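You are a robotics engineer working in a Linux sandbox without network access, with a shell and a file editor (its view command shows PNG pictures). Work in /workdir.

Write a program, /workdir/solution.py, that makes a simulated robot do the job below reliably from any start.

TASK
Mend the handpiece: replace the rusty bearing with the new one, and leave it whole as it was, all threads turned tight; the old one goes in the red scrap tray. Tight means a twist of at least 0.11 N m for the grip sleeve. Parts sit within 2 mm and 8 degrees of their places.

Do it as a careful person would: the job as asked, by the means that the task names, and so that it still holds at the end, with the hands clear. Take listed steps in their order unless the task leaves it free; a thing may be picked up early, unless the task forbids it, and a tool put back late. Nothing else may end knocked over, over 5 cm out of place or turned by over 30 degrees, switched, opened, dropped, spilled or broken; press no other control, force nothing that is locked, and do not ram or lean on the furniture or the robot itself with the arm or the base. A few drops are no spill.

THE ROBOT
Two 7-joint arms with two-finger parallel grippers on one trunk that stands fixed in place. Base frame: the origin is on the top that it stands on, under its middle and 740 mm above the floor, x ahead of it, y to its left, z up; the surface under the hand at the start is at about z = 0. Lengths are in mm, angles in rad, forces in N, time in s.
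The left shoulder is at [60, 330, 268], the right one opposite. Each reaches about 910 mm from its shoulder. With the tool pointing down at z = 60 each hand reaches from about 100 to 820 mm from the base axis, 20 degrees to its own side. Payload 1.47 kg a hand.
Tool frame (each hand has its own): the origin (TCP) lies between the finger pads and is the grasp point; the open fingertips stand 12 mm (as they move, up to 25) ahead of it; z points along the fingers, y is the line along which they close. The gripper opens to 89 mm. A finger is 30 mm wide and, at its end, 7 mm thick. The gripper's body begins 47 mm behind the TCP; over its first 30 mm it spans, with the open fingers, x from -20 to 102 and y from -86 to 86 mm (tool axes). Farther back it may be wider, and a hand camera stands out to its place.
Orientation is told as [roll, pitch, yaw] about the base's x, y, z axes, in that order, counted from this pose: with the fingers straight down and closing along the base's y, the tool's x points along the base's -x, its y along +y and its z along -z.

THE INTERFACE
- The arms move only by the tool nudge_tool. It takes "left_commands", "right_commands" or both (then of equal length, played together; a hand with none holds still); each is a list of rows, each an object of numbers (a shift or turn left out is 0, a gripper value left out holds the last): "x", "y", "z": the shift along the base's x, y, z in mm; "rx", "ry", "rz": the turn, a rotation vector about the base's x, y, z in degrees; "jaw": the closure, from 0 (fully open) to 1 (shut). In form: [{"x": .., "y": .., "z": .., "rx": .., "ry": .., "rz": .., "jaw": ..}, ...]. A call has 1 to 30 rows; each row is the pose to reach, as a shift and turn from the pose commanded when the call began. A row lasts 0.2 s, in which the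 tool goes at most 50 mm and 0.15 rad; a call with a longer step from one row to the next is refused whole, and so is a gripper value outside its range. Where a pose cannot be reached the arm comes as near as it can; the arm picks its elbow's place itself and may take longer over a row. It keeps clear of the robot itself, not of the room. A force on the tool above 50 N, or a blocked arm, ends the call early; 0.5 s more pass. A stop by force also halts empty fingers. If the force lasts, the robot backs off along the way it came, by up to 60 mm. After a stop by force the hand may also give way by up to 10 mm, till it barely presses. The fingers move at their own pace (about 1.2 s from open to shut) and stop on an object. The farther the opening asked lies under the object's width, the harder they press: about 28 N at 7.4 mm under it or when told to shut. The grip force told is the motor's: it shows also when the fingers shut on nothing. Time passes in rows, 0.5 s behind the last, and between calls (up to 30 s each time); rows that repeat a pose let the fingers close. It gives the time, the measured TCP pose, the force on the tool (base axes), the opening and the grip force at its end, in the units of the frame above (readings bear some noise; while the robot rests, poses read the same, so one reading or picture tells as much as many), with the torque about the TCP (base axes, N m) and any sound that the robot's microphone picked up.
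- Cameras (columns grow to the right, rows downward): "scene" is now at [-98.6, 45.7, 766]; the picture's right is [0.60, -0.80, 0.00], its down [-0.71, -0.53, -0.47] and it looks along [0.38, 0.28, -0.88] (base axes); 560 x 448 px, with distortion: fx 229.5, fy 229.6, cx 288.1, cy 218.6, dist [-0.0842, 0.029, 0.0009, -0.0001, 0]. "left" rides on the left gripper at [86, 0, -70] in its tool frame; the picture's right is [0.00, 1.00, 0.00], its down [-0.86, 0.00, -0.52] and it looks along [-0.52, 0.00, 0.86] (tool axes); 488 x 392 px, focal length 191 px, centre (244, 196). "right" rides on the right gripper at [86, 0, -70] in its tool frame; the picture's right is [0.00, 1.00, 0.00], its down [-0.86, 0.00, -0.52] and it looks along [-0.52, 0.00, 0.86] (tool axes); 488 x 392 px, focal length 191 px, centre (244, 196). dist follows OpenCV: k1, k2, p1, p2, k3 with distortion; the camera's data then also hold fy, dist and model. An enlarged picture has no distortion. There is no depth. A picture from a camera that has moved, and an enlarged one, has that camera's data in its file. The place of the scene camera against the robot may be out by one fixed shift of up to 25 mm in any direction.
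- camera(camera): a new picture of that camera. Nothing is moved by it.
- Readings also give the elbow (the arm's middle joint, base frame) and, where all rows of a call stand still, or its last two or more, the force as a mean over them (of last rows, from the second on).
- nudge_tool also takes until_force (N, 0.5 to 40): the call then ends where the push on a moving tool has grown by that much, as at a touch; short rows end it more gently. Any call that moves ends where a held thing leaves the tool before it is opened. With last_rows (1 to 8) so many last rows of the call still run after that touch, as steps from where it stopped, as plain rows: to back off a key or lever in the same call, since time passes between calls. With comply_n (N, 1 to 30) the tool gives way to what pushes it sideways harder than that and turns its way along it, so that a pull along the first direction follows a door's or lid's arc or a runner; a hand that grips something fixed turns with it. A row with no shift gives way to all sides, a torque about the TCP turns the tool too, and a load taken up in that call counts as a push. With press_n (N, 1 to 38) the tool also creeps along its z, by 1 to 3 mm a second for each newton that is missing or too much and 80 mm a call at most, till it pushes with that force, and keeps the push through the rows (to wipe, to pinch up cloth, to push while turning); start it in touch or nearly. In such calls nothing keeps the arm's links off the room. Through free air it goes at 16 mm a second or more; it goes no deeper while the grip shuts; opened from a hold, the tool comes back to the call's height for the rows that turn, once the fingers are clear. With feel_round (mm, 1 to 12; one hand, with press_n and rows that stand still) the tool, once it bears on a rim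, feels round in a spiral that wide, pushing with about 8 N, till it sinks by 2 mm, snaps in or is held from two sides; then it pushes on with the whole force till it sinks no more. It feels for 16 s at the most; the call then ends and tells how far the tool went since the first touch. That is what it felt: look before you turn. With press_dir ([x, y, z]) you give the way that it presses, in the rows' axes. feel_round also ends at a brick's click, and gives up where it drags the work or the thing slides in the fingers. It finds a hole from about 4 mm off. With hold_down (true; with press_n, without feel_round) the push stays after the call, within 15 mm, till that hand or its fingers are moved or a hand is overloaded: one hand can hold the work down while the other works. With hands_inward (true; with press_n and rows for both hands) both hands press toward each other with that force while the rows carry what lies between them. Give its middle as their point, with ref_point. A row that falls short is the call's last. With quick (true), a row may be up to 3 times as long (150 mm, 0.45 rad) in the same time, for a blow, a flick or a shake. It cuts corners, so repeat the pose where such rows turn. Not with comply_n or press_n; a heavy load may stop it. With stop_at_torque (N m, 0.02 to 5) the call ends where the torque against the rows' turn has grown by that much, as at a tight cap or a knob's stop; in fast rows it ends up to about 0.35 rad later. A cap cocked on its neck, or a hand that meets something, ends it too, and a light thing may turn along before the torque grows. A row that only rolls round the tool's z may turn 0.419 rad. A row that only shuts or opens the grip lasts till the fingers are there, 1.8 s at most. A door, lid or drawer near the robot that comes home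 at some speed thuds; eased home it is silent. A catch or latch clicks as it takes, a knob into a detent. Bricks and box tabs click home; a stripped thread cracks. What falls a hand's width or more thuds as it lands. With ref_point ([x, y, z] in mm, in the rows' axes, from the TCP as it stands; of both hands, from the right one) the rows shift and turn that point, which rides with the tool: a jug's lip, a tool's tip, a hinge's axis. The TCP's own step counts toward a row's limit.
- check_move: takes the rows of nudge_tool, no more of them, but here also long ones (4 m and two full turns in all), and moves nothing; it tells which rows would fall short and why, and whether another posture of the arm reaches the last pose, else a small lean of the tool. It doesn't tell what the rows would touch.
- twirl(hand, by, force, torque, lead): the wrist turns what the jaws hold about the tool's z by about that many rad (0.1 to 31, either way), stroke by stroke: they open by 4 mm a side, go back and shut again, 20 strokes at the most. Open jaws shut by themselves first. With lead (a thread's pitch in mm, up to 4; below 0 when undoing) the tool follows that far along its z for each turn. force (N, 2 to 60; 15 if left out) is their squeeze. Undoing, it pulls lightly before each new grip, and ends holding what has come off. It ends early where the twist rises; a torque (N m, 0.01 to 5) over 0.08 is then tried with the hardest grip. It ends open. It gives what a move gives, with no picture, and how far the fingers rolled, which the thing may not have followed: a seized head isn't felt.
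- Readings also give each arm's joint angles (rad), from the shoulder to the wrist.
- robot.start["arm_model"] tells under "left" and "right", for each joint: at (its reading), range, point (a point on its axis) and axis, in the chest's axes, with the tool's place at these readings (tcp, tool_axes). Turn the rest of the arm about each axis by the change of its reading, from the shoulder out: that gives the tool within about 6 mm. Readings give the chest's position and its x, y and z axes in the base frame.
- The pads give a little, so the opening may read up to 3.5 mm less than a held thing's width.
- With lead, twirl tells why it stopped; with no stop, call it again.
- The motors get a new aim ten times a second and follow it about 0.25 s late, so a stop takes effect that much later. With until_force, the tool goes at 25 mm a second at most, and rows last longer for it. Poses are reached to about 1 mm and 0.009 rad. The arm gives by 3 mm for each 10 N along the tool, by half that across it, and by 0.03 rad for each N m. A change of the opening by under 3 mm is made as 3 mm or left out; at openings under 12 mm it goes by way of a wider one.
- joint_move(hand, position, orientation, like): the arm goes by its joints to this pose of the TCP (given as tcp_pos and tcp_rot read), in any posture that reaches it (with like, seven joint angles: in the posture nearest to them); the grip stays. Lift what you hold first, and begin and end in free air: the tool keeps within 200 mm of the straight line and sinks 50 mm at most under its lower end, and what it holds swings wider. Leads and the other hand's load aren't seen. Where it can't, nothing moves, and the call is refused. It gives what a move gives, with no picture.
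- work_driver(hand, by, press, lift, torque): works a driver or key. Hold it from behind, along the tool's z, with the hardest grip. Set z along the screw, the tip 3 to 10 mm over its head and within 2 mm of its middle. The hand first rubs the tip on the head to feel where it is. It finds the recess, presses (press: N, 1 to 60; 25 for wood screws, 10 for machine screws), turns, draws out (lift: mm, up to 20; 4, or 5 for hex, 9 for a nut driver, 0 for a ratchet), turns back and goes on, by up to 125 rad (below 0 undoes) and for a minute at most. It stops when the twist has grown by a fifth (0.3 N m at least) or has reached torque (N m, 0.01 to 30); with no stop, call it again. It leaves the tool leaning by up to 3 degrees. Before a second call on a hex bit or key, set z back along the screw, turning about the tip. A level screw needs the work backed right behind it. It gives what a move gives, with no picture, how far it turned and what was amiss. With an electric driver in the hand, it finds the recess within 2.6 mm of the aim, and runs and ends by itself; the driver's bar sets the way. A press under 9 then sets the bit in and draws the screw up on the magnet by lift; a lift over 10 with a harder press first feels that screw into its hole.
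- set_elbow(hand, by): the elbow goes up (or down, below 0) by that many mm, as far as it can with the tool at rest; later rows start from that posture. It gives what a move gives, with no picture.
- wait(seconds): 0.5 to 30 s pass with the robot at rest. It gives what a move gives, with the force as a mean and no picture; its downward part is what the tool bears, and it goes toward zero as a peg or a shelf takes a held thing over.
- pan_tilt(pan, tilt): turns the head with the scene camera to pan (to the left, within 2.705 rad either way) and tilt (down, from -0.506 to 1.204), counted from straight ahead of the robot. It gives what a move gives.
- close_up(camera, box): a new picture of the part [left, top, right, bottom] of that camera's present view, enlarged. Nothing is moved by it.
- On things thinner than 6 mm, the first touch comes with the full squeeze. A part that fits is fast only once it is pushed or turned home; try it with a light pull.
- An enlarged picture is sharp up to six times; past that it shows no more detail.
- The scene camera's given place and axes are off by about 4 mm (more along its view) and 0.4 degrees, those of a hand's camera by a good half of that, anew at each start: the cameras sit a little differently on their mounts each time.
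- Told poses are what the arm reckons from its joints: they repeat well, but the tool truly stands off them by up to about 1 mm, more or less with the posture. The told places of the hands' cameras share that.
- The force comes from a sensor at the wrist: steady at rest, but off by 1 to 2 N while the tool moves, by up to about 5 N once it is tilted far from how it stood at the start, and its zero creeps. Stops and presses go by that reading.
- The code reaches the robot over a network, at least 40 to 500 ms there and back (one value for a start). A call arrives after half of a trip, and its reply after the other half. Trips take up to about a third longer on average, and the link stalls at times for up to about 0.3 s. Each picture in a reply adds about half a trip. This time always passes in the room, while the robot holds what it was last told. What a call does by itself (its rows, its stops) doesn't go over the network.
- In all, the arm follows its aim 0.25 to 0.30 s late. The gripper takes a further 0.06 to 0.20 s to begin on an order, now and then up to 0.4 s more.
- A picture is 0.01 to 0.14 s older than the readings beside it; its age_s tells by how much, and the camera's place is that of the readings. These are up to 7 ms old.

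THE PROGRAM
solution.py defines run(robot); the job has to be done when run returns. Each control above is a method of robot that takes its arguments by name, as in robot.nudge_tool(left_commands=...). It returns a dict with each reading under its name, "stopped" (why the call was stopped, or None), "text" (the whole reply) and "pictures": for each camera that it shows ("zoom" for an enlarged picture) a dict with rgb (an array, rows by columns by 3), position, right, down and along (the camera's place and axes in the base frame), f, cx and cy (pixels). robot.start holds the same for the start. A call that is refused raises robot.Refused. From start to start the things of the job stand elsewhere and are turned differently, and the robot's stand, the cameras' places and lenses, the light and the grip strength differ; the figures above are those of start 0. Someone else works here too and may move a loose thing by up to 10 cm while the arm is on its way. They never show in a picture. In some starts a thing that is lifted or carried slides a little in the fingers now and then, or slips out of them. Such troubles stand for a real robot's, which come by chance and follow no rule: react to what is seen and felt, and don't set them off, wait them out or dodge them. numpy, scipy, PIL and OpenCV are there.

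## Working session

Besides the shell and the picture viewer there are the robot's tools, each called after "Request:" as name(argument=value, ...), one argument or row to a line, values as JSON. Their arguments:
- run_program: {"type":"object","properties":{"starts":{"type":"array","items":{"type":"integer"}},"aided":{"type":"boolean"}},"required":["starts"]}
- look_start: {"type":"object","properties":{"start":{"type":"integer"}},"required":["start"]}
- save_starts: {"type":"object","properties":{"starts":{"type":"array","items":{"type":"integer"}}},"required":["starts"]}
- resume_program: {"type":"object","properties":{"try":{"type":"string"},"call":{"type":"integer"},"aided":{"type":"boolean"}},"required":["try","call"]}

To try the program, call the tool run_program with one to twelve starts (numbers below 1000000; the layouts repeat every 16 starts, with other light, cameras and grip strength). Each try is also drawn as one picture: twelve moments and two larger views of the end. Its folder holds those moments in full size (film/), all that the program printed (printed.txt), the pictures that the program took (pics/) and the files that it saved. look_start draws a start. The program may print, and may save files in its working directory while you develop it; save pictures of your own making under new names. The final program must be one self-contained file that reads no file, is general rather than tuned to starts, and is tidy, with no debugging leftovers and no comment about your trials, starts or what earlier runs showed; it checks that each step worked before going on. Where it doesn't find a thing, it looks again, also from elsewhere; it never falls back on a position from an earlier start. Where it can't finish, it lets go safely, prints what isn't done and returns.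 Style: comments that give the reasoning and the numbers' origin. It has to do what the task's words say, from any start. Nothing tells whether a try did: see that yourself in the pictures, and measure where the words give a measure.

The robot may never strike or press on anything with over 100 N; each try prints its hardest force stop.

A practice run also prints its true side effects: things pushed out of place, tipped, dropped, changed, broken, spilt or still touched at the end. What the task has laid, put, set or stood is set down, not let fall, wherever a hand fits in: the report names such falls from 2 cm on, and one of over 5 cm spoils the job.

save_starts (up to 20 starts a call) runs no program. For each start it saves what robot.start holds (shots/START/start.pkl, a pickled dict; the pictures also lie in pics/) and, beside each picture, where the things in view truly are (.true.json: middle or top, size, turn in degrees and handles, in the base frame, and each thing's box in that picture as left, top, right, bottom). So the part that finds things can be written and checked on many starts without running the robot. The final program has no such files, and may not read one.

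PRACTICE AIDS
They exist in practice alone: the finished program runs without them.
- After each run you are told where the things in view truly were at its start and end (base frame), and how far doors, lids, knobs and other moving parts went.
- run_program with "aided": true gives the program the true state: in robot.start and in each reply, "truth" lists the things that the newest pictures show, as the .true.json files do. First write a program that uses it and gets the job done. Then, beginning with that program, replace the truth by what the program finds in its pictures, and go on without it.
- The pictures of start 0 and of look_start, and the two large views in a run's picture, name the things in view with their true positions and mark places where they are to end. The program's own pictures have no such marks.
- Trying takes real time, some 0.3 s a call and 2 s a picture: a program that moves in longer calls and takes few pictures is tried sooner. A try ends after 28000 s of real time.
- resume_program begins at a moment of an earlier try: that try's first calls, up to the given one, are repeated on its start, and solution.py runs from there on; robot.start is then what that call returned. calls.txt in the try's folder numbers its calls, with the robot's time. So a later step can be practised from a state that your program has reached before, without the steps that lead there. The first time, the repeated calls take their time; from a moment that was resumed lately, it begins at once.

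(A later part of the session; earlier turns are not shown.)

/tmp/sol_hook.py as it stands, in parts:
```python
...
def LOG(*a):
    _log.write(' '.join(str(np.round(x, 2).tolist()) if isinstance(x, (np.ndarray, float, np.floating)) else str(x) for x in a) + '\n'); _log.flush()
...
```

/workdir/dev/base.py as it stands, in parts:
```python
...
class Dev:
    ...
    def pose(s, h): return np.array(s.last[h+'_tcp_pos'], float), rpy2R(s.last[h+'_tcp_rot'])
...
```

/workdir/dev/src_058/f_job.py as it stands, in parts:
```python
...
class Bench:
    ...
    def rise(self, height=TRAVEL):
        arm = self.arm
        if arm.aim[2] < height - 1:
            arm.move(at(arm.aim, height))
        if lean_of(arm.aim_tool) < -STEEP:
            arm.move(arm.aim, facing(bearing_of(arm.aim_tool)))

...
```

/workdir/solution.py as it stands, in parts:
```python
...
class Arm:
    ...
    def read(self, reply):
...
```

```bash
cd /workdir && sed -n 760,1230p solution.py
```

```text
            raise Trouble('the hand does not reach down to %s' % np.round(at(arm.tcp, height)))
        return None if reached else arm.tcp[2]

    def barring(self, reason):
        """The trouble of having met something; the hand will face another way here next time."""
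        self.barred.append((self.arm.tcp, bearing_of(self.arm.tool)))
        return Trouble(reason)

    def descend(self, place, tool):
        """Bring the TCP down to a place: briskly where the air is known to be free, else feeling its way."""
        arm, known = self.arm, self.obstacles(place)
        room = self.room(place, tool, known[known[:, 3] > 40])
        if room < -8:
            raise Trouble('there is no room for the hand at %s' % np.round(place))
        arm.move(at(place, arm.aim[2]), tool)
        if room > 8 and arm.aim[2] > LOW:
            arm.move(at(place, max(place[2], LOW)))
        if self.touch(place[2], step=5, force=8) is not None:
            raise self.barring('the hand met something on its way down to %s' % np.round(place))

    def loose(self):
        """The feet of the parts that stand on the bench, on the board or in the tray."""
        return {**self.parked, **{part: self.board(foot) for part, foot in self.on_board.items()}}

    def lost(self, part):
        return part not in self.mounted and part not in self.loose()

    def lose(self, part, place):
        """Strike a part from the record of where things are."""
        self.mounted = [other for other in self.mounted if other is not part]
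        self.on_board.pop(part, None)
        self.parked.pop(part, None)
        self.lost_at = at(place, 0)

    def ground(self, place):
        """The height of what a loose part would rest on at a place."""
        for pose, shape, height in ((self.board, PLATE, BOARD_TOP), (self.tray, TRAY, TRAY_FLOOR)):
            if (np.abs((place - pose.origin) @ pose.axes)[:2] < shape.half).all():
                return height
        return 0.0

    def obstacles(self, place):
        """What stands about, as upright cylinders (x, y, radius, height), save what is at the place, if any."""
        things = [(self.axis, 56, 12), (self.axis, 36, 55), (self.axis, 13, 150), (self.axis, 7, 195)]
        things += [(np.zeros(2), 60, 900)] + [(arm.shoulder, 65, 900) for arm in self.arms]
        # The leaflet leans back by 30 degrees.
        things += [((self.back + z / 2 + 5000, self.axis[1]), 5000, z + 45) for z in range(0, 270, 45)]
        things += [(foot, part.shape.radius, foot[2] + part.shape.height) for part, foot in self.loose().items()]
        things += [(self.board(BUR_BLOCK), 14, BLOCK_TOP)]
        things += [(self.board(peg), 5, PEG.height) for peg in (SPARE_PEG, BEARING_PEG)]
        things += [(point, 2, TRAY.height) for point in self.tray(TRAY.edges(None)[0][::2])]
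        return np.array([(*centre[:2], radius, height) for centre, radius, height in things
                         if place is None or apart(centre, place) > 12])

    def room(self, place, tool, known):
        """How far the hand stays from obstacles with the TCP at a place, up to 30 mm; less if out of reach."""
        body = place + np.vstack([HAND, WRIST]) @ tool.T
        beside = np.linalg.norm(body[:, None, :2] - known[:, :2], axis=-1) - known[:, 2]
        return min(np.maximum(beside, 3 * (body[:, 2:] - known[:, 3])).min(), 30) - 5 * self.arm.strain(place, tool)

    def best_tool(self, place, choices, lean=None, gaps=None):
        """The tool's axes for working with the TCP at a place, out of choices of (the wrist's roll, its worth):
        within reach, with room for the hand, and leaning no more than that takes. Worth counts like mm of room."""
        azimuth, known = self.arm.polar(place)[0], self.obstacles(place)
        barred = [bearing - azimuth for spot, bearing in self.barred if apart(spot, place) < 20]

        def merit(roll, worth, lean):
            tool = facing(azimuth + roll, lean)
            room = self.room(place, tool, known)
            worth += room + 4 * min(room, 0) - 150 * lean - 50 * sum(abs(wrap(roll - other)) < 0.4 for other in barred)
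            if gaps:
                # A plan tells no heights. Most things are low, but keep the camera off them if it can be.
                hand = place + HAND @ tool.T
                worth += gaps(hand[hand[:, 2] < 45]).min(initial=20) + 10 * np.mean(gaps(hand) > 10)
            return worth

        leans = np.arange(0, 0.41, 0.04) if lean is None else [lean]
        roll, worth, lean = max(((*choice, lean) for choice in choices for lean in leans), key=lambda c: merit(*c))
        return facing(azimuth + roll, lean)

    def stance(self, place, liked=None, lean=None, gaps=None):
        """The best tool for a place, facing as liked if that is about as good."""
        liked = 0 if liked is None else np.clip(wrap(liked - self.arm.polar(place)[0]), -2.3, 2.3)
        rolls = np.r_[liked, np.linspace(-2.3, 2.3, 31)]
        if lean is not None and lean < -STEEP:
            # The wrist then reaches only to the sides; the arm's own side is the emptier one.
            liked, rolls = -self.arm.sign * math.pi / 2, rolls[np.abs(rolls) > 1.2]
        return self.best_tool(place, [(roll, -2 * abs(roll - liked)) for roll in rolls], lean, gaps)

    def see_around(self, place):
        return Plan(self.arm.look(place, 170), place, 150, 0)

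    def handpiece(self):
        return ([(MOTOR, np.zeros(3)), (SPINDLE, np.zeros(3))]
                + [(part.shape, part.seat * UP) for part in self.mounted])

    def survey(self):
        """Look over the bench from one place after another till all three things are found."""
        left, right = self.arms
        for arm, place, bearing in ((right, (300, 100), 180), (left, (330, 420), 150), (left, (260, 130), -140),
                                    (right, (330, -150), 140), (right, (330, -420), -150), (left, (200, 600), 170)):
            # Leaning back by 0.35 rad, the camera looks almost straight down.
            self.use(arm, place, math.radians(bearing), -0.35)
            plan = Plan(arm.look(), place, 400)
            # A leaflet shows the holder too, so a teal patch counts only if a handpiece stands on it.
            for patch in plan.find('holder', 3):
                if self.axis is None and patch.match > 0.15:
                    view = arm.look(at(patch.origin, 110), 110)
                    found = fit(view, self.handpiece(), Pose(patch.origin), [16, 16, 0, 0, 0, 0])
                    self.axis = found.origin if found.match > 0.3 else None
            for name in ('board', 'tray'):
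                found, known = plan.find(name)[0], getattr(self, name)
                if found.match > 0.55 and (known is None or found.match > known.match):
                    setattr(self, name, found)
            if self.axis is not None and apart(self.axis, place) < 220 and self.plan is None:
                self.plan, self.clear = plan, plan.bench(self.axis)
                behind = (self.clear > 25) & (np.abs(plan.places[..., 1] - self.axis[1]) < 100)
                self.back = plan.places[behind][:, 0].max(initial=self.axis[0] + 150) + 25
            if self.plan and self.board and self.tray:
                self.board = self.fit_board(self.board)
                return
        raise Trouble('the handpiece, the parts board and the scrap tray were not all found')

    def fit_board(self, rough):
        """The board's exact pose. Its outline is nearly square, so all four quarter turns are tried."""
        view = self.arm.look(at(rough.origin, 10), 70)
        pieces = BOARD + ([(SEALED_RING, self.on_board[NEW])] if NEW in self.on_board else [])
        fits = [fit(view, pieces, rough.moved(np.r_[0, 0, 0, k * math.pi / 2 * UP]), [10, 10, 0, 0, 0, 0.2])
                for k in range(4)]
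        return max(fits, key=lambda found: found.match)

    def measure_camera(self):
        """Find the camera's mounting error and the handpiece's axis together, from views all round.

        Rolling the wrist swings the error about while the handpiece stays, which tells them apart.
        The arm nearer to the handpiece does the job: it is the stiffer one there.
        """
        arm, views = min(self.arms, key=lambda a: a.polar(self.axis)[1]), []
        azimuth = arm.polar(self.axis)[0]
        self.use(arm, self.axis, azimuth)
        arm.swing(at(self.axis, 260), facing(azimuth - 2.0))
        arm.fingers(70)
        pose = fit(arm.look(at(self.axis, 130), 60), self.handpiece(), Pose(self.axis), [16, 16, 0, 0, 0, 0])
        if pose.match < 0.25:
            raise Trouble('the handpiece is not where it was seen')
        for roll, height in ((-2.0, 205), (-1.2, 165), (-0.4, 240), (0.4, 205), (1.2, 165), (2.0, 240)):
            arm.swing(at(pose.origin, height), facing(azimuth + roll))
            views.append(arm.look(at(pose.origin, 160), 30 if height > 200 else 42))
        # Each view's own fit gives a start; the mounting error makes them differ by a few mm.
        fits = [fit(view, self.handpiece(), pose, [12, 12, 0, 0, 0, 0]) for view in views]
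        pixels = [view.project(found(SPINDLE_TOP * UP)) for view, found in zip(views, fits)]

        def scatter(values):
            for view in views:
                view.remount(np.r_[values[2:], 0, 0, 0])
            return np.r_[np.concatenate([view.project(at(values, SPINDLE_TOP)) - pixel
                                         for view, pixel in zip(views, pixels)]), values[2:] / 2]

        rough = least_squares(scatter, np.r_[pose.origin[:2], 0, 0, 0], loss='soft_l1').x
        pose, mount = refine(views, self.handpiece(), Pose(at(rough, 0)), [1, 1, 0.5, 0.002, 0.002, 0], 5,
                             np.r_[rough[2:], 0, 0, 0])
        if pose.match < 0.35:
            raise Trouble('the camera could not be measured against the handpiece')
        arm.mount, self.stand, self.axis = mount, pose, at(pose(SPINDLE_TOP * UP), 0)

    def see_axis(self):
        """Look where the spindle's top is; the arm's own error changes a little with its posture."""
        view = self.arm.look(self.stand((SPINDLE_TOP - 6) * UP), 20)
        found = fit(view, self.handpiece(), self.stand, [2, 2, 0, 0, 0, 0])
        self.axis = at((found if found.match > 0.4 else self.stand)(SPINDLE_TOP * UP), 0)

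    def see_height(self, part, low, high):
        """The height of a part's foot on the spindle, looked for between two heights; None if not seen."""
        middle, half = (low + high) / 2, (high - low) / 2
        view = self.arm.look(at(self.axis, middle + part.shape.height / 2), 0.45 * part.shape.height + 0.7 * half + 12)
        shape = part.shape.above(SPINDLE_TOP + 2 - part.seat) if part is BUR else part.shape
        upright = turn(bearing_of(view.tool) * UP)    # its x points to the camera
        found = fit(view, alone(shape), Pose(at(self.axis, middle), upright), [0, 0.6, half, 0, 0, 0])
        # The sleeve's bare nose looks half like the cap.
        return found.origin[2] if found.match > (0.55 if part is CAP else 0.3) else None

    def lookouts(self, place):
        """Take the hand to one viewpoint after another: over a place, from other sides, then around it."""
        azimuth = self.arm.polar(place)[0]
        around = [(place + far * toward(azimuth + k * math.pi / 3), 0) for far in (140, 300) for k in range(6)]
        for spot, roll in [(place, -1.6), (place, 1.6)] + around:
            spot = self.arm.within_reach(spot)
            tool = facing(self.arm.polar(spot)[0] + roll)
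            if self.room(at(spot, TRAVEL), tool, self.obstacles(spot)) > 0:
                try:
                    self.travel(spot, tool)
                except Trouble:    # the robot's own body may be in the way; the next viewpoint will do
                    if self.arm.emptied():
                        raise
                else:
                    yield spot

    def go_over(self, name, offset, height, lean=None):
        """Go over a point of the board or of the tray, which someone may have moved meanwhile.

        Returns the point and the tool's axes for working there with the TCP at a height.
        """
        def see(centre):
            found = Plan(self.arm.look(at(centre, 8), 190), centre, 170, 10).find(name)[0]
            if found.match > 0.45:
                setattr(self, name, self.fit_board(found) if name == 'board' else found)
            return found.match > 0.45

        for _ in range(4):
            place = getattr(self, name)(offset)
            tool = self.stance(at(place, height), lean=lean)
            self.travel(place, tool)
            if not see(place) and not any(see(spot) for spot in self.lookouts(place)):
                break
            if apart(getattr(self, name)(offset), place) < 7 and apart(self.arm.aim, place) < 3:
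                return getattr(self, name)(offset), tool
        raise Trouble('the %s was not found' % name)

    def see_block(self):
        """The board's pose anew, from a close look at the block for the bur."""
        view = self.arm.look(at(self.board(BUR_BLOCK), BLOCK_TOP), 28)
        found = fit(view, BOARD[:4], self.board, [4, 4, 0, 0, 0, 0.04])
        if found.match < 0.28:
            raise Trouble('the board is not where it was')
        self.board = found
        return found

    def see_standing(self, part, foot, span):
        """The foot of a part that stands upright within a span of a place; None if it is not seen."""
        view = self.arm.look(foot + part.shape.height / 2 * UP, 0.4 * part.shape.height + span + 10)
        shape = part.shape.above(BLOCK_TOP + 4 - BOARD_TOP) if part is BUR else part.shape
        found = fit(view, alone(shape), Pose(foot), [span, span, 0, 0, 0, 0])
        return found.origin if found.match > (0.35 if part is BUR else 0.5) else None

    def resting_fits(self, view, part, place, span):
        """Fits of a part's middle within a span of a place, in every way that it can rest; the best first."""
        fits = []
        for tilt, height in part.ways:
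            lying = math.sin(tilt) > 0.1
            for yaw in np.arange(12 if lying else 1) * math.pi / 6:
                start = Pose(at(place, self.ground(place) + height), turn(yaw * UP), tilt=tilt)
                free = [span, min(span, 14), 0, 0, 0, 0.27] if lying else [span, span, 0, 0, 0, 0]
                fits.append(part.judge([view], fit(view, part.centred, start, free)))
        return sorted(fits, key=lambda pose: -pose.match)

    def see_resting(self, part, place):
        """The pose of a loose part's middle from three sides: one view can't tell which way a ring faces."""
        spot, views = self.arm.within_reach(place), []
        for roll in (-1.5, 0, 1.5):
            tool = facing(self.arm.polar(spot)[0] + roll)
            self.travel(spot, tool)
            if apart(spot, self.axis) > 20 and self.room(at(spot, LOW), tool, self.obstacles(spot)) > 8:
                self.arm.move(at(spot, LOW), rest=1)
            views.append(self.arm.look(place, 0.5 * part.shape.height + 12))
        starts = [pose for view in views for pose in self.resting_fits(view, part, place, 6)[:5]]
        doubt = [2, 2, 2, 0.03, 0.1, 0.2]
        fits = [part.judge(views, refine(views, part.centred, pose, doubt, 7)[0]) for pose in starts]
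        found = max(fits, key=lambda pose: pose.match)
        return found

    def search_for(self, part, place):
        """Find a loose part among the specks around a place. Returns the pose of its middle."""
        known = [*self.obstacles(None), *[(x, y, 2, BOARD_TOP) for x, y, _ in self.board(PLATE.edges(None)[0])]]
        for spot in self.lookouts(place):
            fits = []
            for speck in Plan(self.arm.look(spot, 190), spot, 170, 5).specks(7, known):
                close = self.arm.look(at(speck, 6), 0.9 * part.shape.height + 16)
                fits.append(self.resting_fits(close, part, speck, 6 + part.shape.height / 2)[0])
                if fits[-1].match > 0.62:
                    break
            # A fit may have strayed onto a known part nearby, and one ring is much like another.
            fits = [pose for pose in fits if pose.match > 0.42
                    and all(apart(pose.origin, thing) > thing[2] + 1 for thing in self.obstacles(None))]
            for rough in sorted(fits, key=lambda pose: -pose.match)[:2]:
                found = self.see_resting(part, rough.origin)
                if found.match > (0.5 if part.long else 0.47):    # straight edges are common
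                    return found
                known.append((*rough.origin[:2], 8, 5))
        raise Trouble('the %s was not found' % part.name)

    def choose_spot(self, part, lean=0.0, across=False):
        """Look for a bare spot to put a part on. Returns it and the tool's axes there, which may be asked
        to face across the way to the handpiece."""
        for _ in range(5):
            spot = self.free_spot(part)
            place, way = at(spot, part.lead), self.axis - spot
            liked = math.atan2(way[0], -way[1]) if across else None
            self.travel(spot, facing(bearing_of(self.stance(place, liked, lean))))
            plan = self.see_around(spot)
            # The smallest part shows in about a hundred cells, the tip of the hand's shadow in a few.
            if plan.things()[plan.gap_to(spot) < 26].sum() < 20:
                return spot, self.stance(place, liked, lean, plan.gaps([(*spot[:2], 20, 0)]))
            self.avoid(spot)
        raise Trouble('no place was found for the %s' % part.name)

    def avoid(self, spot):
        self.clear = np.minimum(self.clear, self.plan.gap_to(spot) - 15)

    def free_spot(self, part):
        """A bare place near the handpiece, with room for the hand all round and well within its reach."""
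        gap_to = self.plan.gap_to
        wants = [(self.clear, 50), (gap_to(self.axis), 115), (gap_to(self.board.origin), 105),
                 (gap_to(self.tray.origin), 95), (gap_to(np.zeros(2)), 190), (self.back - self.plan.places[..., 0], 60)]
        wants += [(gap_to(arm.shoulder), 240) for arm in self.arms] + [(-gap_to(self.arm.shoulder), -600)]
        wants += [(gap_to(foot), 90 if SLEEVE in (part, other) else 60) for other, foot in self.parked.items()]
        cost = (gap_to(self.axis) + sum(8 * np.maximum(least - value, 0) for value, least in wants)
                + 1000 * (self.clear < 25))
        return at(self.plan.places[np.unravel_index(cost.argmin(), cost.shape)], 0)


class Job(Bench):
    def __init__(self, robot):
        super().__init__(robot)
        self.held = None                # the part in the fingers,
        self.in_hand = None             # and its pose in the tool's frame
        self.laying = None              # if it was picked up fallen: the lean at which to lay it down
        self.unloaded = np.zeros(3)     # the force reading with nothing touched
        self.tray_tries = 2             # tries left to lift the old bearing if it falls into the tray

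    # ---- small moves ----

    def ease(self, shift, limit, wring=0.0):
        """Push down or pull up by `shift`, with about `limit` at most. Returns whether it got there.

        A load along the tool bends the arm sideways too, which would jam the part: so give way.
        Wringing to and fro about the part's axis turns most of the friction away from the push.
        """
        arm, way = self.arm, math.copysign(1, shift)
        goal, straight, heights = arm.tcp[2] + shift, arm.aim_tool, []
        pivot = self.in_hand.origin if self.held else TCP
        wring *= math.cos(lean_of(straight))    # a level hand would swing the whole arm about
        for stroke in range(60):
            load, to_go = arm.force - self.unloaded, way * (goal - arm.tcp[2])
            spare = limit + way * load[2]
            heights.append(way * arm.tcp[2])
            done = to_go < 0.3 or (stroke > 0 and (arm.heard('pop') or arm.heard('snap')))
            if done or (stroke > 2 and spare < 3 and heights[-1] - heights[-4] < 0.5):
                break
            # The arm gives by 0.3 mm a newton along the tool and by half of that across it.
            step = np.clip(0.3 * spare, -1, 3.0 if wring and limit > 12 else 1.2)
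            aside = 0.12 * load[:2] * (np.hypot(*load[:2]) > 1)
            arm.move(arm.aim + arm.aim_tool @ pivot + np.r_[aside, way * step],
                     turn(wring * (-1) ** stroke * UP) @ straight, pivot, step=1.5, rest=2, loaded=True)
        if wring:
            arm.move(arm.aim + arm.aim_tool @ pivot + [0.12, 0.12, 0.25] * load, straight, pivot, rest=1, loaded=True)
        return done

    def take(self, part, foot, tool, lead=None):
        """Go down or up along a part that stands upright with its foot at a place, and grip it."""
        arm = self.arm
        if arm.opening < part.width + 10:
            arm.fingers(part.width + 14)
        # However the tool leans, the middle of the pads comes to the same place on the part.
        goal = foot + ((lead or part.lead) - PADS[2]) * UP - tool @ PADS
        if np.linalg.norm(turn_vector(tool @ arm.aim_tool.T)) > 0.5:
            arm.swing(at(goal, arm.aim[2]), tool)
        arm.settle(at(goal, max(arm.aim[2], goal[2])), tool)
        if arm.aim[2] > goal[2] + 0.5 and self.touch(goal[2], step=4, force=6) is not None:
            raise self.barring('the fingers met something on the way to the %s' % part.name)
        self.grip(part, foot, UP)

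    def grip(self, part, foot, axis, allowed=2.0):
        """Shut the fingers on a part, given its foot, the direction of its axis, and how far its width may be off."""
        arm = self.arm
        self.unloaded = arm.force.copy()
        arm.fingers(0)
        width = arm.opening
        if abs(width - part.width) > allowed:
            arm.fingers(max(width, part.width) + 14)
            raise self.barring('the fingers closed to %.1f mm on the %s' % (width, part.name))
        # The pads centre the part along y, and square it.
        x, _, z = axis @ arm.aim_tool
        self.in_hand = Pose((foot - arm.tcp) @ arm.tool * [1, 0, 1], facing(0, math.atan2(-x, -z)).T)
        self.held, self.laying, arm.holding = part, None, width

    def release(self):
        self.arm.fingers(self.held.width + 14)
        self.held, self.arm.holding = None, 0.0

    def note_drop(self):
        """If the held part has left the fingers, it counts as lost from where the hand is."""
        if self.held and self.arm.emptied():
            self.lose(self.held, self.arm.tcp)
            self.held, self.arm.holding = None, 0.0

    def held_lean(self):
        """The tool's lean at which the held part is upright."""
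        return lean_of(self.in_hand.axes.T)

    def held_pose(self):
        return Pose(self.foot(), self.arm.tool @ self.in_hand.axes)

    def note_held(self, pose):
        arm = self.arm
        self.in_hand = Pose((pose.origin - arm.tcp) @ arm.tool, arm.tool.T @ pose.axes)

    def see_held(self):
        """Measure how far the held part has slid down in the fingers since it was gripped."""
        part = self.held
        view = self.arm.look(self.held_pose()(part.shape.height / 2 * UP), 0.45 * part.shape.height + 13)
        pose = self.held_pose()
        if part is BUR:
            # The pads' edges look like its shank, so go by the blue band, on the side that faces the camera.
            slides = np.arange(-8, 22, 0.25)
            blue = view.blueness(pose(np.outer(BAND - slides, UP)) + TIP.radius * unit(at(view.eye - pose.origin, 0)))
            blue = np.convolve(blue - np.median(blue), np.hanning(9) / 4, 'same')
            slide = slides[blue.argmax()]
            # Deep between the pads the band may be too dark to show. Up to 2 mm come of how the bur leaned.
            if blue.max() > 0.3 and abs(slide) > 2.2:
                self.note_held(Pose(pose(-slide * UP), pose.axes))
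        else:
            pads = min(part.lead - 15, part.shape.height / 2 + 20) * UP
            span = 12 if part.long else 9    # from 4 mm up to as far down as it can go without falling
            guess = Pose(pose(pads - (span - 4) * UP), pose.axes)
            found = fit(view, [(part.shape, -pads)], guess, [0, 0.6, span, 0.015, 0, 0])
            if found.match > 0.35:
                self.note_held(Pose(found(-pads), pose.axes))

    def straighten(self, tool):
        """The bur swivels in the fingers on its round head, and more so when it is pushed aslant.
        Look where its tip is, and return the tool's axes that hold it upright."""
        # Its bright steel mirrors the bench, so hold it where the dark sleeve is behind it.
        sight, behind = tool @ (self.arm.lens - self.in_hand.origin), at(self.axis, SLEEVE.seat + 26)
        self.carry_to(behind + sight * (SPINDLE_TOP + 15 - behind[2]) / sight[2], tool)
        view = self.arm.look(self.foot(), 10)
        pose = self.held_pose()
        found = fit(view, alone(TIP), pose, [4, 4, 0, 0, 0, 0])
        if found.match > 0.65:
            shift = (found.origin - pose.origin) @ pose.axes
            self.note_held(pose.moved(np.r_[shift, np.cross(shift, UP) / HEAD]))
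        return turn(np.cross(tool @ self.in_hand.axes[:, 2], UP)) @ tool

    def carry_over(self, place, tool):
        """Carry the held part to above a place, just so high that it clears the spindle even if it slides."""
        clear = SPINDLE_TOP + (24 if self.held.long else 15)
        self.travel(place, tool, clear + max(FINGERTIP, -(tool @ self.in_hand.origin)[2]))

    def carry_to(self, foot, tool):
        self.arm.settle(foot, tool, self.in_hand.origin, step=4, until_force=6)

    def foot(self):
        return self.arm.tcp + self.arm.tool @ self.in_hand.origin

    def lower(self, height, **options):
        """Lower the held part's foot to a height. Returns the foot's height at a touch, or None."""
        met = self.touch(self.arm.tcp[2] + height - self.foot()[2], **options)
        return None if met is None else self.foot()[2]

    def feel_in(self, mouth, tool, pitch, eased):
        """Lower the held part 5 mm into or over a mouth. From its rim, look anew and try again, then a little aside."""
        for radius, angle in [(0, 0)] * 2 + [(1, k * 1.05) for k in range(6)] + [(2, k * 0.63) for k in range(10)]:
            if self.held is BUR and mouth[2] == SPINDLE_TOP and lean_of(tool) > -STEEP:
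                tool = self.straighten(tool)
            aside = pitch * radius * toward(bearing_of(tool) + angle)
            self.carry_to(mouth + aside + 5 * UP, tool)
            self.unloaded = self.arm.force.copy()
            met = self.lower(mouth[2] - 5, step=0.6)
            if met is None or (eased and self.ease(-3, eased, wring=0.4)):
                return
            if self.held is BUR:    # it creeps up in the fingers with each push, and the rim tells how far
                self.note_held(Pose(at(self.foot(), mouth[2]), self.held_pose().axes))
            self.arm.move(self.arm.aim + 16 * UP, step=8, loaded=True)
            self.see_held()
        raise Trouble('the %s does not find its way in' % self.held.name)

    # ---- at the handpiece ----

    def work_tool(self, lean=0.0):
        return self.stance(at(self.axis, 120), lean=lean)

    def stroke_tool(self, way):
```

```bash
cd /workdir && sed -n 1230,1704p solution.py
```

```text
    def stroke_tool(self, way):
        """The tool's axes at the start of a stroke on the sleeve, 1 to screw it down and -1 to undo it.
        The camera sweeps the side that faces away from the arm's base."""
        return facing(self.arm.polar(self.axis)[0] + way * STROKE / 2)

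    def come_to_handpiece(self, part, lean=0.0):
        """Bring the open hand over the handpiece, and look where that stands."""
        self.travel(self.axis, self.work_tool(lean))
        self.arm.fingers(part.width + 14)
        self.arm.move(at(self.axis, 222), rest=1)
        self.see_axis()

    def see_on_spindle(self, part):
        """The height of a part's foot on the spindle, or None; it may be anywhere above its seat."""
        return self.see_height(part, part.seat - 2, SPINDLE_TOP if part in (OLD, NEW) else part.seat + 16)

    def find_on_spindle(self, part):
        foot = self.see_on_spindle(part)
        if foot is None:
            self.lose(part, self.axis)
            raise Trouble('the %s is not seen on the handpiece' % part.name)
        return foot

    def take_off(self, part):
        arm = self.arm
        # The bur is gripped with the lean that the arm will need to reach its block.
        lean = lean_of(self.stance(self.board(HOMES[BUR]) + BUR.lead * UP)) if part is BUR else 0.0
        self.come_to_handpiece(part, lean)
        tool, foot = self.work_tool(lean), self.find_on_spindle(part)
        if abs(foot - part.seat) < part.slack + 0.2:
            foot = part.seat
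        if part is SLEEVE:
            self.unscrew(foot)
        elif part is CAP:
            self.free_cap(foot, tool)
        else:
            self.take(part, at(self.axis, self.wring_up(foot, tool) if part is OLD else foot), tool)
        clear = SPINDLE_TOP + 3
        while self.foot()[2] < clear - 1:
            if part is OLD:
                moved = self.ease(clear - self.foot()[2], 15, wring=0.6)
            else:
                moved = self.ease(1.5, 10) or self.ease(2.5, 15, wring=0.4)
                if moved and abs(arm.force[2] - self.unloaded[2]) < 2.5:
                    arm.move(arm.aim + max(clear - self.foot()[2], 0) * UP, step=3, rest=1, until_force=4)
            if not moved:
                self.release()
                raise Trouble('the %s does not come off' % part.name)
        self.mounted.remove(part)
        arm.move(arm.aim + 12 * UP)

    def wring_up(self, foot, tool):
        """Work the old bearing up near the spindle's top. It creeps in the pads, so grip deep and anew."""
        for _ in range(6):
            if foot > SPINDLE_TOP - 10:
                break
            self.take(OLD, at(self.axis, foot), tool, 18)
            self.ease(min(SPINDLE_TOP - 6 - foot, 17), 17, wring=0.6)
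            self.release()
            foot = self.see_height(OLD, foot - 1, SPINDLE_TOP) or foot
        return foot

    def free_cap(self, foot, tool):
        """Pull the cap out of its snap fit, and end holding it.

        The pads slip at about 18 N. A cap that sits tighter is lifted by the sleeve, which ends 1 mm
        under it and rises by 1 mm a turn; after 2.3 turns the cap can't snap back.
        """
        arm = self.arm
        for strokes in (5, 1, 0):
            self.take(CAP, at(self.axis, foot), tool)
            self.ease(1.2, 26)
            pull = self.unloaded[2] - arm.force[2]
            if pull < 7:
                return
            arm.move(arm.aim - 0.3 * pull * UP, step=2, rest=1, loaded=True)
            self.release()
            arm.fingers(SLEEVE.width + 14)
            sleeve = self.see_height(SLEEVE, SLEEVE.seat - 2, SLEEVE.seat + 5) or SLEEVE.seat
            for _ in range(strokes):
                self.take(SLEEVE, at(self.axis, sleeve), self.stroke_tool(-1))
                sleeve += STROKE / (2 * math.pi)
                arm.swing(arm.aim + STROKE / (2 * math.pi) * UP, self.stroke_tool(1), loaded=True)
                self.release()
            arm.swing(at(self.axis, CAP.seat + CAP.lead + 4), tool)
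            foot = self.see_height(CAP, CAP.seat - 1, CAP.seat + 8) or CAP.seat + 1
        raise Trouble('the dust cap does not come off')

    def twirl(self, way, **options):
        """One stroke on the sleeve. Returns what the robot tells of it."""
        arm = self.arm
        if np.linalg.norm(turn_vector(self.stroke_tool(way) @ arm.tool.T)) > 0.3:
            if arm.opening < SLEEVE.width + 5:
                arm.fingers(SLEEVE.width + 12)
            arm.swing(at(self.axis, arm.aim[2]), self.stroke_tool(way))
        return arm.do('twirl', by=way * STROKE, force=30 if way < 0 else 20, lead=way, **options)['text']

    def unscrew(self, foot):
        """Undo the sleeve's thread of three turns, and end holding it."""
        self.take(SLEEVE, at(self.axis, foot), self.stroke_tool(-1))
        if foot > SLEEVE.seat + 2:    # it may be off its thread already
            if self.ease(2.5, 6):
                return
            self.release()
            self.take(SLEEVE, at(self.axis, foot), self.stroke_tool(-1))
        if not any('come off' in self.twirl(-1) for _ in range(10)):
            self.release()
            raise Trouble('the grip sleeve does not come off its thread')
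        self.in_hand.origin[0] = 0

    def put_on(self, part):
        """Thread the held part over the spindle's top, or the bur into it, and let it go there."""
        tool = self.work_tool(self.held_lean())
        self.carry_over(self.axis, tool)
        self.see_held()
        self.carry_to(at(self.axis, SPINDLE_TOP + 15), tool)
        if self.held_lean() > -STEEP:    # from a level hand, the part hides the spindle
            self.see_axis()
        # The chamfers catch a part that is up to 0.9 mm off. A bearing is a tight fit from the start.
        self.feel_in(at(self.axis, SPINDLE_TOP), tool, 1.0, 15 if part is NEW else 8)
        self.push_down(part)
        sunk = part.seat - self.foot()[2]
        if sunk > 3 or (part is BUR and sunk < -4):
            raise Trouble('the %s has gone beside the spindle' % part.name)
        self.release()
        self.mounted.append(part)

    def push_down(self, part):
        """Take the held part down the spindle as far as it goes by the grip alone."""
        goal = part.seat + part.rests
        if part is NEW:
            # A leaning hand only starts the bearing; it is wrung home with an upright one.
            self.ease(-3 if self.held_lean() > 0.02 else goal - 1 - self.foot()[2], 17, wring=0.6)
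        while part is not NEW and self.foot()[2] > goal + 1:
            if self.foot()[2] < goal + 6 or self.lower(goal + 4, step=2.5, force=4) is None:
                self.lower(goal - 1.5, step=0.6)
            if self.foot()[2] > goal + 1 and not self.ease(-min(self.foot()[2] - goal, 4), 10, wring=0.3):
                break
        if part is BUR:    # till it bottoms in the spindle
            self.ease(min(goal - 5 - self.foot()[2], -1), 8)

    def seat(self, part):
        """See that a part on the spindle is down on its seat, and make it fast there."""
        if apart(self.arm.aim, self.axis) > 12 or self.arm.aim[2] > 230:
            self.come_to_handpiece(part)
        for _ in range(5):
            foot = self.find_on_spindle(part)
            if foot < part.seat + part.rests + part.slack:
                break
            self.take(part, at(self.axis, foot), self.work_tool())
            self.push_down(part)
            self.release()
        else:
            raise Trouble('the %s does not go down to its seat' % part.name)
        if part is SLEEVE:
            self.screw(foot)
        if part is CAP:
            self.snap_on()

    def screw(self, foot):
        """Screw the sleeve down and tight, and measure the twist that it then holds."""
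        arm = self.arm
        self.take(SLEEVE, at(self.axis, foot), self.stroke_tool(1))
        for _ in range(11):
            if 'torque asked' in self.twirl(1, torque=0.16):
                break
        self.release()
        foot = self.see_height(SLEEVE, SLEEVE.seat - 2, SLEEVE.seat + 6)
        if foot is None or foot > SLEEVE.seat + 1:
            raise Trouble('the grip sleeve is not down on its thread')
        # The twist grows by about 1 N m a radian. Aim well over the 0.11 N m asked, short of the 0.2 it came with.
        zero, twist = arm.twist, 0.0
        self.take(SLEEVE, at(self.axis, SLEEVE.seat), facing(bearing_of(arm.aim_tool)))
        for _ in range(40):
            arm.move(arm.aim, turn(-0.005 * UP) @ arm.aim_tool, rest=2, loaded=True)
            twist = max(twist, arm.twist - zero)
            if twist > 0.155:
                break
        self.release()
        if twist < 0.135:
            raise Trouble('the grip sleeve is not tight')

    def snap_on(self):
        """Press the cap home with the shut fingertips: that takes more than the pads can hold."""
        arm, tool = self.arm, self.work_tool()
        above = at(self.axis, SPINDLE_TOP + 8 + FINGERTIP)
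        arm.move(above, tool)
        arm.fingers(0)
        arm.settle(above)
        self.unloaded = arm.force.copy()
        self.touch(SPINDLE_TOP + FINGERTIP - 2, step=1.0)
        self.ease(-4, 42)
        snapped = arm.heard('snap')
        arm.move(above, step=3, loaded=True)
        arm.fingers(CAP.width + 14)
        if not snapped:    # it may have been home already: try it with a light pull
            self.take(CAP, at(self.axis, CAP.seat), tool)
            loose = self.ease(1.5, 4.5)
            self.lower(CAP.seat, step=0.6)
            self.release()
            if loose:
                raise Trouble('the dust cap does not snap home')

    # ---- on the bench, the board and the tray ----

    def set_down(self, place, tool):
        """Lower the held part onto the ground at a place, and let it go."""
        part = self.held
        self.descend(place + 30 * UP - tool @ self.in_hand.origin, tool)
        if self.laying is None:
            self.see_held()
        self.carry_to(at(place, max(self.foot()[2] - 8, place[2] + 12)), tool)
        # A bearing is held above the fingertips, which then touch first.
        tips = self.foot()[2] - (self.arm.tcp + HAND @ tool.T)[:, 2].min()
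        ground = place[2] + max(tips, 0)
        met = self.lower(ground - 6, step=1.0)
        if met is None or met > ground + 8:
            raise Trouble('the %s did not meet its ground' % part.name)
        if tips > -0.5:
            self.arm.move(self.arm.aim + 1.0 * UP)
        self.release()
        self.parked[part] = place

    def park(self, spot, tool):
        """Put the held part on a spot of the bench."""
        self.carry_over(spot, tool)
        try:
            self.set_down(spot, tool)
        except Trouble:
            self.avoid(spot)
            raise

    def park_bur(self):
        """Stand the held bur in the block on the board."""
        place, tool = self.go_over('board', BUR_BLOCK, BOARD_TOP + BUR.lead, self.held_lean())
        goal = at(place, BOARD_TOP + BUR.lead)
        if self.room(goal, tool, self.obstacles(goal)) < -8 and lean_of(self.stance(goal)) > lean_of(tool) + 0.02:
            self.put_on(BUR)
            raise Trouble('the bur needs another grip to reach its block')
        self.see_held()
        self.descend(at(place, BLOCK_TOP + 15) - tool @ self.in_hand.origin, tool)
        place = self.see_block()(BUR_BLOCK)
        self.see_held()
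        self.feel_in(at(place, BLOCK_TOP), tool, 2.0, 0)    # the funnel catches a tip that is up to 1.6 mm off
        met = self.lower(BOARD_TOP - 7, step=1.0)
        if met is None or met > BOARD_TOP + 6:
            raise Trouble('the bur did not go into its block')
        self.release()
        self.on_board[BUR] = HOMES[BUR]

    def scrap(self):
        """Lay the held bearing into the tray, and see that it lies there."""
        place, tool = self.go_over('tray', np.zeros(3), TRAY_FLOOR + FINGERTIP)
        self.set_down(at(place, TRAY_FLOOR), tool)
        self.tray_tries = 0
        self.arm.move(self.arm.aim + 30 * UP, rest=1)
        if self.see_standing(OLD, at(place, TRAY_FLOOR), 14) is None:
            self.lose(OLD, place)

    def put_away(self):
        part = self.held
        if part is OLD:
            self.scrap()
        elif part and self.laying is not None:
            self.in_hand.origin[0] = 0    # it is not the foot that goes on the spot, but what the pads hold
            self.park(*self.choose_spot(part, self.laying, across=True))
            self.lose(part, self.parked[part])
        elif part is BUR:
            self.park_bur()
        elif part:
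            self.park(*self.choose_spot(part, self.held_lean()))

    def come_to_part(self, part):
        """Bring the open hand close over a part on the board or on the bench.

        Returns the tool's axes for gripping it, and its foot, or None if it is no longer there.
        """
        arm = self.arm
        if part in self.on_board:
            offset = self.on_board[part]
            place, tool = self.go_over('board', offset, offset[2] + part.lead)
        else:
            place = self.parked[part]
            self.travel(place, self.stance(place + part.lead * UP))
            if self.see_standing(part, place, 7) is None:
                return None, None
            gaps = self.see_around(place).gaps([(*place[:2], part.shape.radius + 3, place[2] + part.shape.height)])
            tool = self.stance(place + part.lead * UP, bearing_of(arm.aim_tool), gaps=gaps)
            self.travel(place, tool)
        arm.fingers(part.width + 14)
        self.descend(place + (part.shape.height + 20) * UP - tool @ PADS, tool)
        foot = self.see_standing(part, place, 7)
        if part is BUR and foot is not None:    # the block tells its place better than its thin shank does
            foot = self.see_block()(HOMES[BUR])
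        return tool, foot

    def fetch(self, part):
        """Pick up a part that stands on the board or on the bench."""
        arm = self.arm
        tool, foot = self.come_to_part(part)
        self.lose(part, self.loose()[part])
        if foot is None:    # it may only be hidden from this side
            raise self.barring('the %s is not seen where it was' % part.name)
        lowest = FINGERTIP + 15 * abs(tool[2, 0])    # the fingertips' lowest corner stays just off the ground
        self.take(part, foot, tool, max(part.lead, self.ground(foot) + 0.6 + lowest - foot[2]))
        arm.move(arm.aim + 26 * UP, step=3, until_force=8)

    # ---- parts that have slipped from the fingers, or have been moved ----

    def plan_grip(self, part, pose):
        """How to take a loose part: the TCP's place, the tool's axes, and whether nothing else lies close to it."""
        axis, half, radius = pose.axes[:, 2], part.shape.height / 2, part.shape.radius
        handle = pose(part.handle * UP)
        place = at(handle, self.ground(handle) + FINGERTIP)
        spine = pose(np.outer(np.linspace(-half, half, 12), UP))
        self.rise()
        gaps = self.see_around(place).gaps([(x, y, radius + 1, z + radius) for x, y, z in spine])
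        lonely = gaps(spine).min() > radius + 10
        if abs(axis[2]) > 0.9:
            return place, self.stance(place, gaps=gaps), lonely
        # With its top toward the camera a part can be stood up, and a plain ring either way round.
        # Any other grip serves to bring it into the open. The wrist rolls 2.95 rad either way at most.
        choices = []
        for step in range(32):
            askew = step * math.pi / 16
            roll = wrap(math.atan2(axis[1], axis[0]) + askew - self.arm.polar(place)[0])
            if step == 0 or (step == 16 and part in (COLLAR, OLD, NEW)):
                choices.append((np.clip(roll, -2.95, 2.95), 45))
            elif abs(roll) < 2.6 and (abs(math.sin(askew)) < 0.6 or not part.long):
                choices.append((roll, -15 * abs(math.sin(askew))))
        return place, self.best_tool(place, choices, gaps=gaps), lonely

    def take_fallen(self, part, pose, place, tool):
        """Pinch a part with the fingertips just off the ground."""
        arm, axis, lean = self.arm, pose.axes[:, 2], lean_of(tool)
        opening = part.width + 9 + (26 if part.long else 5) * abs(axis @ tool[:, 1])
        low = place[2] - FINGERTIP - (tool @ [15, 0, FINGERTIP])[2]    # the TCP's height when they touch
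        # It is held near the fingertips' lowest corner: now if the hand leans, else when it is tipped over.
        # If a finger lands on something, try farther along.
        for shift in (8, 11) if lean > 0.1 else (0, -8, 8) if part.long else (-8, 0, 8):
            start = place - tool @ [shift, 0, FINGERTIP - 4]
            self.travel(start, tool)
            arm.fingers(opening)
            self.descend(at(start, low + 35), tool)
            if self.touch(low + 4, step=3, force=4) is None and self.touch(low - 6) is not None:
                break
        else:
            raise self.barring('the fingers do not come down beside the %s' % part.name)
        # The fingertips come forward by about 1 mm as they shut from the sleeve's width.
        arm.move(arm.aim + (1.8 if part is SLEEVE else 0.8) * UP, rest=1)
        empty = arm.load()
        self.grip(part, pose(-part.shape.height / 2 * UP), axis, 2.0 if part.long else 8.5)    # a ring may be askew
        self.laying = lean
        arm.move(arm.aim + 14 * UP, step=3, rest=1, until_force=8)
        if self.ground(place) == BOARD_TOP and arm.load() > empty + 0.4:    # the board weighs 0.7 N
            self.touch(arm.aim[2] - 16)
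            self.release()
            raise self.barring('the fingers caught a peg with the %s' % part.name)
        arm.move(arm.aim + 12 * UP, step=3, until_force=8)

    def recover(self, part):
        """Find a lost part and get it upright again: on the spindle, on the board or on the bench."""
        if apart(self.lost_at, self.axis) < 30:
            self.come_to_handpiece(part)
            if self.see_on_spindle(part) is not None:
                return self.mounted.append(part)
        if part in HOMES and apart(self.lost_at, self.board(HOMES[part])) < 30:
            self.on_board[part] = HOMES[part]
            if self.come_to_part(part)[1] is not None:
                return
            del self.on_board[part]
        for moves in range(9):
            pose = self.search_for(part, self.lost_at)
            axis, ground, self.lost_at = pose.axes[:, 2], self.ground(pose.origin), at(pose.origin, 0)
            if SLEEVE in self.parked and apart(self.parked[SLEEVE], pose.origin) < 40:    # too tall to work beside
                self.avoid(pose.origin)
                self.fetch(SLEEVE)
                self.put_away()
                continue
            place, tool, lonely = self.plan_grip(part, pose)
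            in_the_open, stands, plumb = lonely or moves > 0, axis[2] > 0.9, lean_of(tool) < 0.1
            if part is OLD:    # even if it has fallen into the tray, it is better lifted and set down
                done = ground == TRAY_FLOOR and self.tray_tries <= 0
                self.tray_tries -= ground == TRAY_FLOOR
            else:
                done = stands and (part.long or (in_the_open and plumb))
            if done:
                self.parked[part] = at(pose.origin, ground)
                return
            self.take_fallen(part, pose, place, tool)
            squared, ahead = abs(self.arm.holding - part.width) < 1, axis @ tool[:, 0]
            if part.long and in_the_open and ahead > 0.9:    # it stands best on the spindle; a level hand reaches that
                self.put_on(part)
                return self.rise()
            if plumb and squared and not (part.long or stands) and (part is not CAP or ahead > -0.3):
                self.laying = TIP_OVER
            self.put_away()
            if not self.lost(part):
                return
        raise Trouble('the %s could not be stood up' % part.name)

    # ---- the order of work ----

    def remove(self, part):
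        self.put_away()
        if self.lost(part):
            self.recover(part)
        if part in self.mounted and part in (CAP, SLEEVE, COLLAR):
            spot, tool = self.choose_spot(part)
            self.take_off(part)
            self.park(spot, tool)
        elif part in self.mounted:
            self.take_off(part)
        self.put_away()
        if self.lost(part):
            raise Trouble('the %s is not where it was put' % part.name)

    def install(self, part):
        self.put_away()    # a part that would not go on is set down for a fresh grip
        if self.lost(part):
            self.recover(part)
        if part not in self.mounted:
            self.fetch(part)
            self.put_on(part)
        self.seat(part)

    def persist(self, step, *arguments):
        """Do a step; after a trouble, get clear and do it again from what is then found."""
        for attempts_left in range(5, -1, -1):
            try:
                return step(*arguments)
            except Trouble:
                self.note_drop()
                if self.held in self.mounted:
                    self.release()
                if not attempts_left or not self.arm:
                    raise
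                self.rise()

    def let_go(self):
        """Lower what could not be put away till it rests on something, and open the fingers."""
        if self.held:
            spot = self.free_spot(self.held)
            self.travel(spot, self.stance(at(spot, self.held.lead)))
            self.touch(FINGERTIP - 2, step=4, force=4)
            self.release()

    def get_clear(self):
        """Put down what is still held, and take the hand up and away."""
        for step in (self.put_away, self.let_go, self.rise, lambda: self.rise(400)):
            try:
                step()
            except Trouble as trouble:
                print('While getting clear:', trouble)
                self.note_drop()

    def work(self):
        steps = [('find the handpiece, the parts board and the scrap tray', self.survey),
                 ('measure the camera', self.measure_camera)]
        steps += [('take off the ' + part.name, self.remove, part) for part in (BUR, CAP, SLEEVE, COLLAR, OLD)]
        steps += [('fit the ' + part.name, self.install, part) for part in (NEW, COLLAR, SLEEVE, CAP, BUR)]
        try:
            while steps:
                self.persist(*steps[0][1:])
                steps.pop(0)
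            print('Done: the new bearing is in, the handpiece is whole and tight, the old bearing is in the tray.')
        except Trouble as trouble:
            print('Stopped: %s. Not done: %s.' % (trouble, '; '.join(step[0] for step in steps)))
        if self.arm:
            self.get_clear()


def run(robot):
    Job(robot).work()
```

```bash
cd /workdir && grep -n "found = max(fits, key=lambda pose: pose.match)" -A3 src/*.py; grep -n "return self.mounted.append(part)" -B3 -A2 src/*.py; grep -n "return self.rise()" -B3 -A2 src/*.py; awk '{ if (length($0) > 120) print FILENAME": "FNR": "length($0) }' solution.py
```

```text
src/f_job.py:387:        found = max(fits, key=lambda pose: pose.match)
src/f_job.py-388-        LOG('RESTING', part.name, found.origin, found.axes[:, 2], found.match, np.array([f.match for f in fits]))
src/f_job.py-389-        return found
src/f_job.py-390-
src/g_steps.py-540-        if apart(self.lost_at, self.axis) < 30:
src/g_steps.py-541-            self.come_to_handpiece(part)
src/g_steps.py-542-            if self.see_on_spindle(part) is not None:
src/g_steps.py:543:                return self.mounted.append(part)
src/g_steps.py-544-        if part in HOMES and apart(self.lost_at, self.board(HOMES[part])) < 30:
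src/g_steps.py-545-            self.on_board[part] = HOMES[part]
src/g_steps.py-569-            LOG('fallen', part.name, 'lonely', lonely, 'plumb', plumb, 'squared', squared, 'ahead', ahead)
src/g_steps.py-570-            if part.long and in_the_open and ahead > 0.9:    # it stands best on the spindle; a level hand reaches that
src/g_steps.py-571-                self.put_on(part)
src/g_steps.py:572:                return self.rise()
src/g_steps.py-573-            if plumb and squared and not (part.long or stands) and (part is not CAP or ahead > -0.3):
src/g_steps.py-574-                self.laying = TIP_OVER
```

```bash
cd /workdir && cat > /tmp/e.py <<'EOF'
from ed import *
import re
def rep(path, old, new):
    s = open(path).read()
    assert s.count(old) == 1, (path, old, s.count(old))
    open(path, 'w').write(s.replace(old, new))
rep('src/f_job.py', """        found = max(fits, key=lambda pose: pose.match)
        LOG('RESTING', part.name, found.origin, found.axes[:, 2], found.match, np.array([f.match for f in fits]))
        return found
""", """        return max(fits, key=lambda pose: pose.match)
""")
rep('src/g_steps.py', """                return self.mounted.append(part)
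""", """                self.mounted.append(part)
                return
""")
rep('src/g_steps.py', """                return self.rise()
""", """                self.rise()
                return
""")
EOF
./py /tmp/e.py && ./py dev/final.py && diff dev/final_058.py solution.py; cp solution.py dev/final_058.py; rm -rf dev/src_058; cp -r src dev/src_058; ./py -m pyflakes solution.py 2>&1 | head; ./py -c "import ast;ast.parse(open('solution.py').read());print('ok')"; grep -n -i -E "LOG|DEV|truth|debug|open\(|print\(" solution.py
```

```text
unused edges eye
once __call__
1705 lines
1017,1018c1017
<         found = max(fits, key=lambda pose: pose.match)
<         return found
---
>         return max(fits, key=lambda pose: pose.match)
1595c1594,1595
<                 return self.mounted.append(part)
---
>                 self.mounted.append(part)
>                 return
1623c1623,1624
<                 return self.rise()
---
>                 self.rise()
>                 return
python3.13: No module named pyflakes
ok
179:        """Log B/R of the colours at points."""
180:        colours = np.log(sample(self.tone, self.project(points)[None])[0])
356:    # Hue (the angle in the plane of log R/G and log B/G), least strength of colour, length, width.
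368:        logs = np.log(cv2.GaussianBlur(sample(view.rgb, pixels), (0, 0), 1.0) + 4)
369:        fine = logs - cv2.GaussianBlur(logs, (0, 0), 1.5)
371:        self.light = logs.mean(-1)
374:        colour = logs[..., [0, 2]] - logs[..., 1:2]
1684:                print('While getting clear:', trouble)
1696:            print('Done: the new bearing is in, the handpiece is whole and tight, the old bearing is in the tray.')
1698:            print('Stopped: %s. Not done: %s.' % (trouble, '; '.join(step[0] for step in steps)))
```

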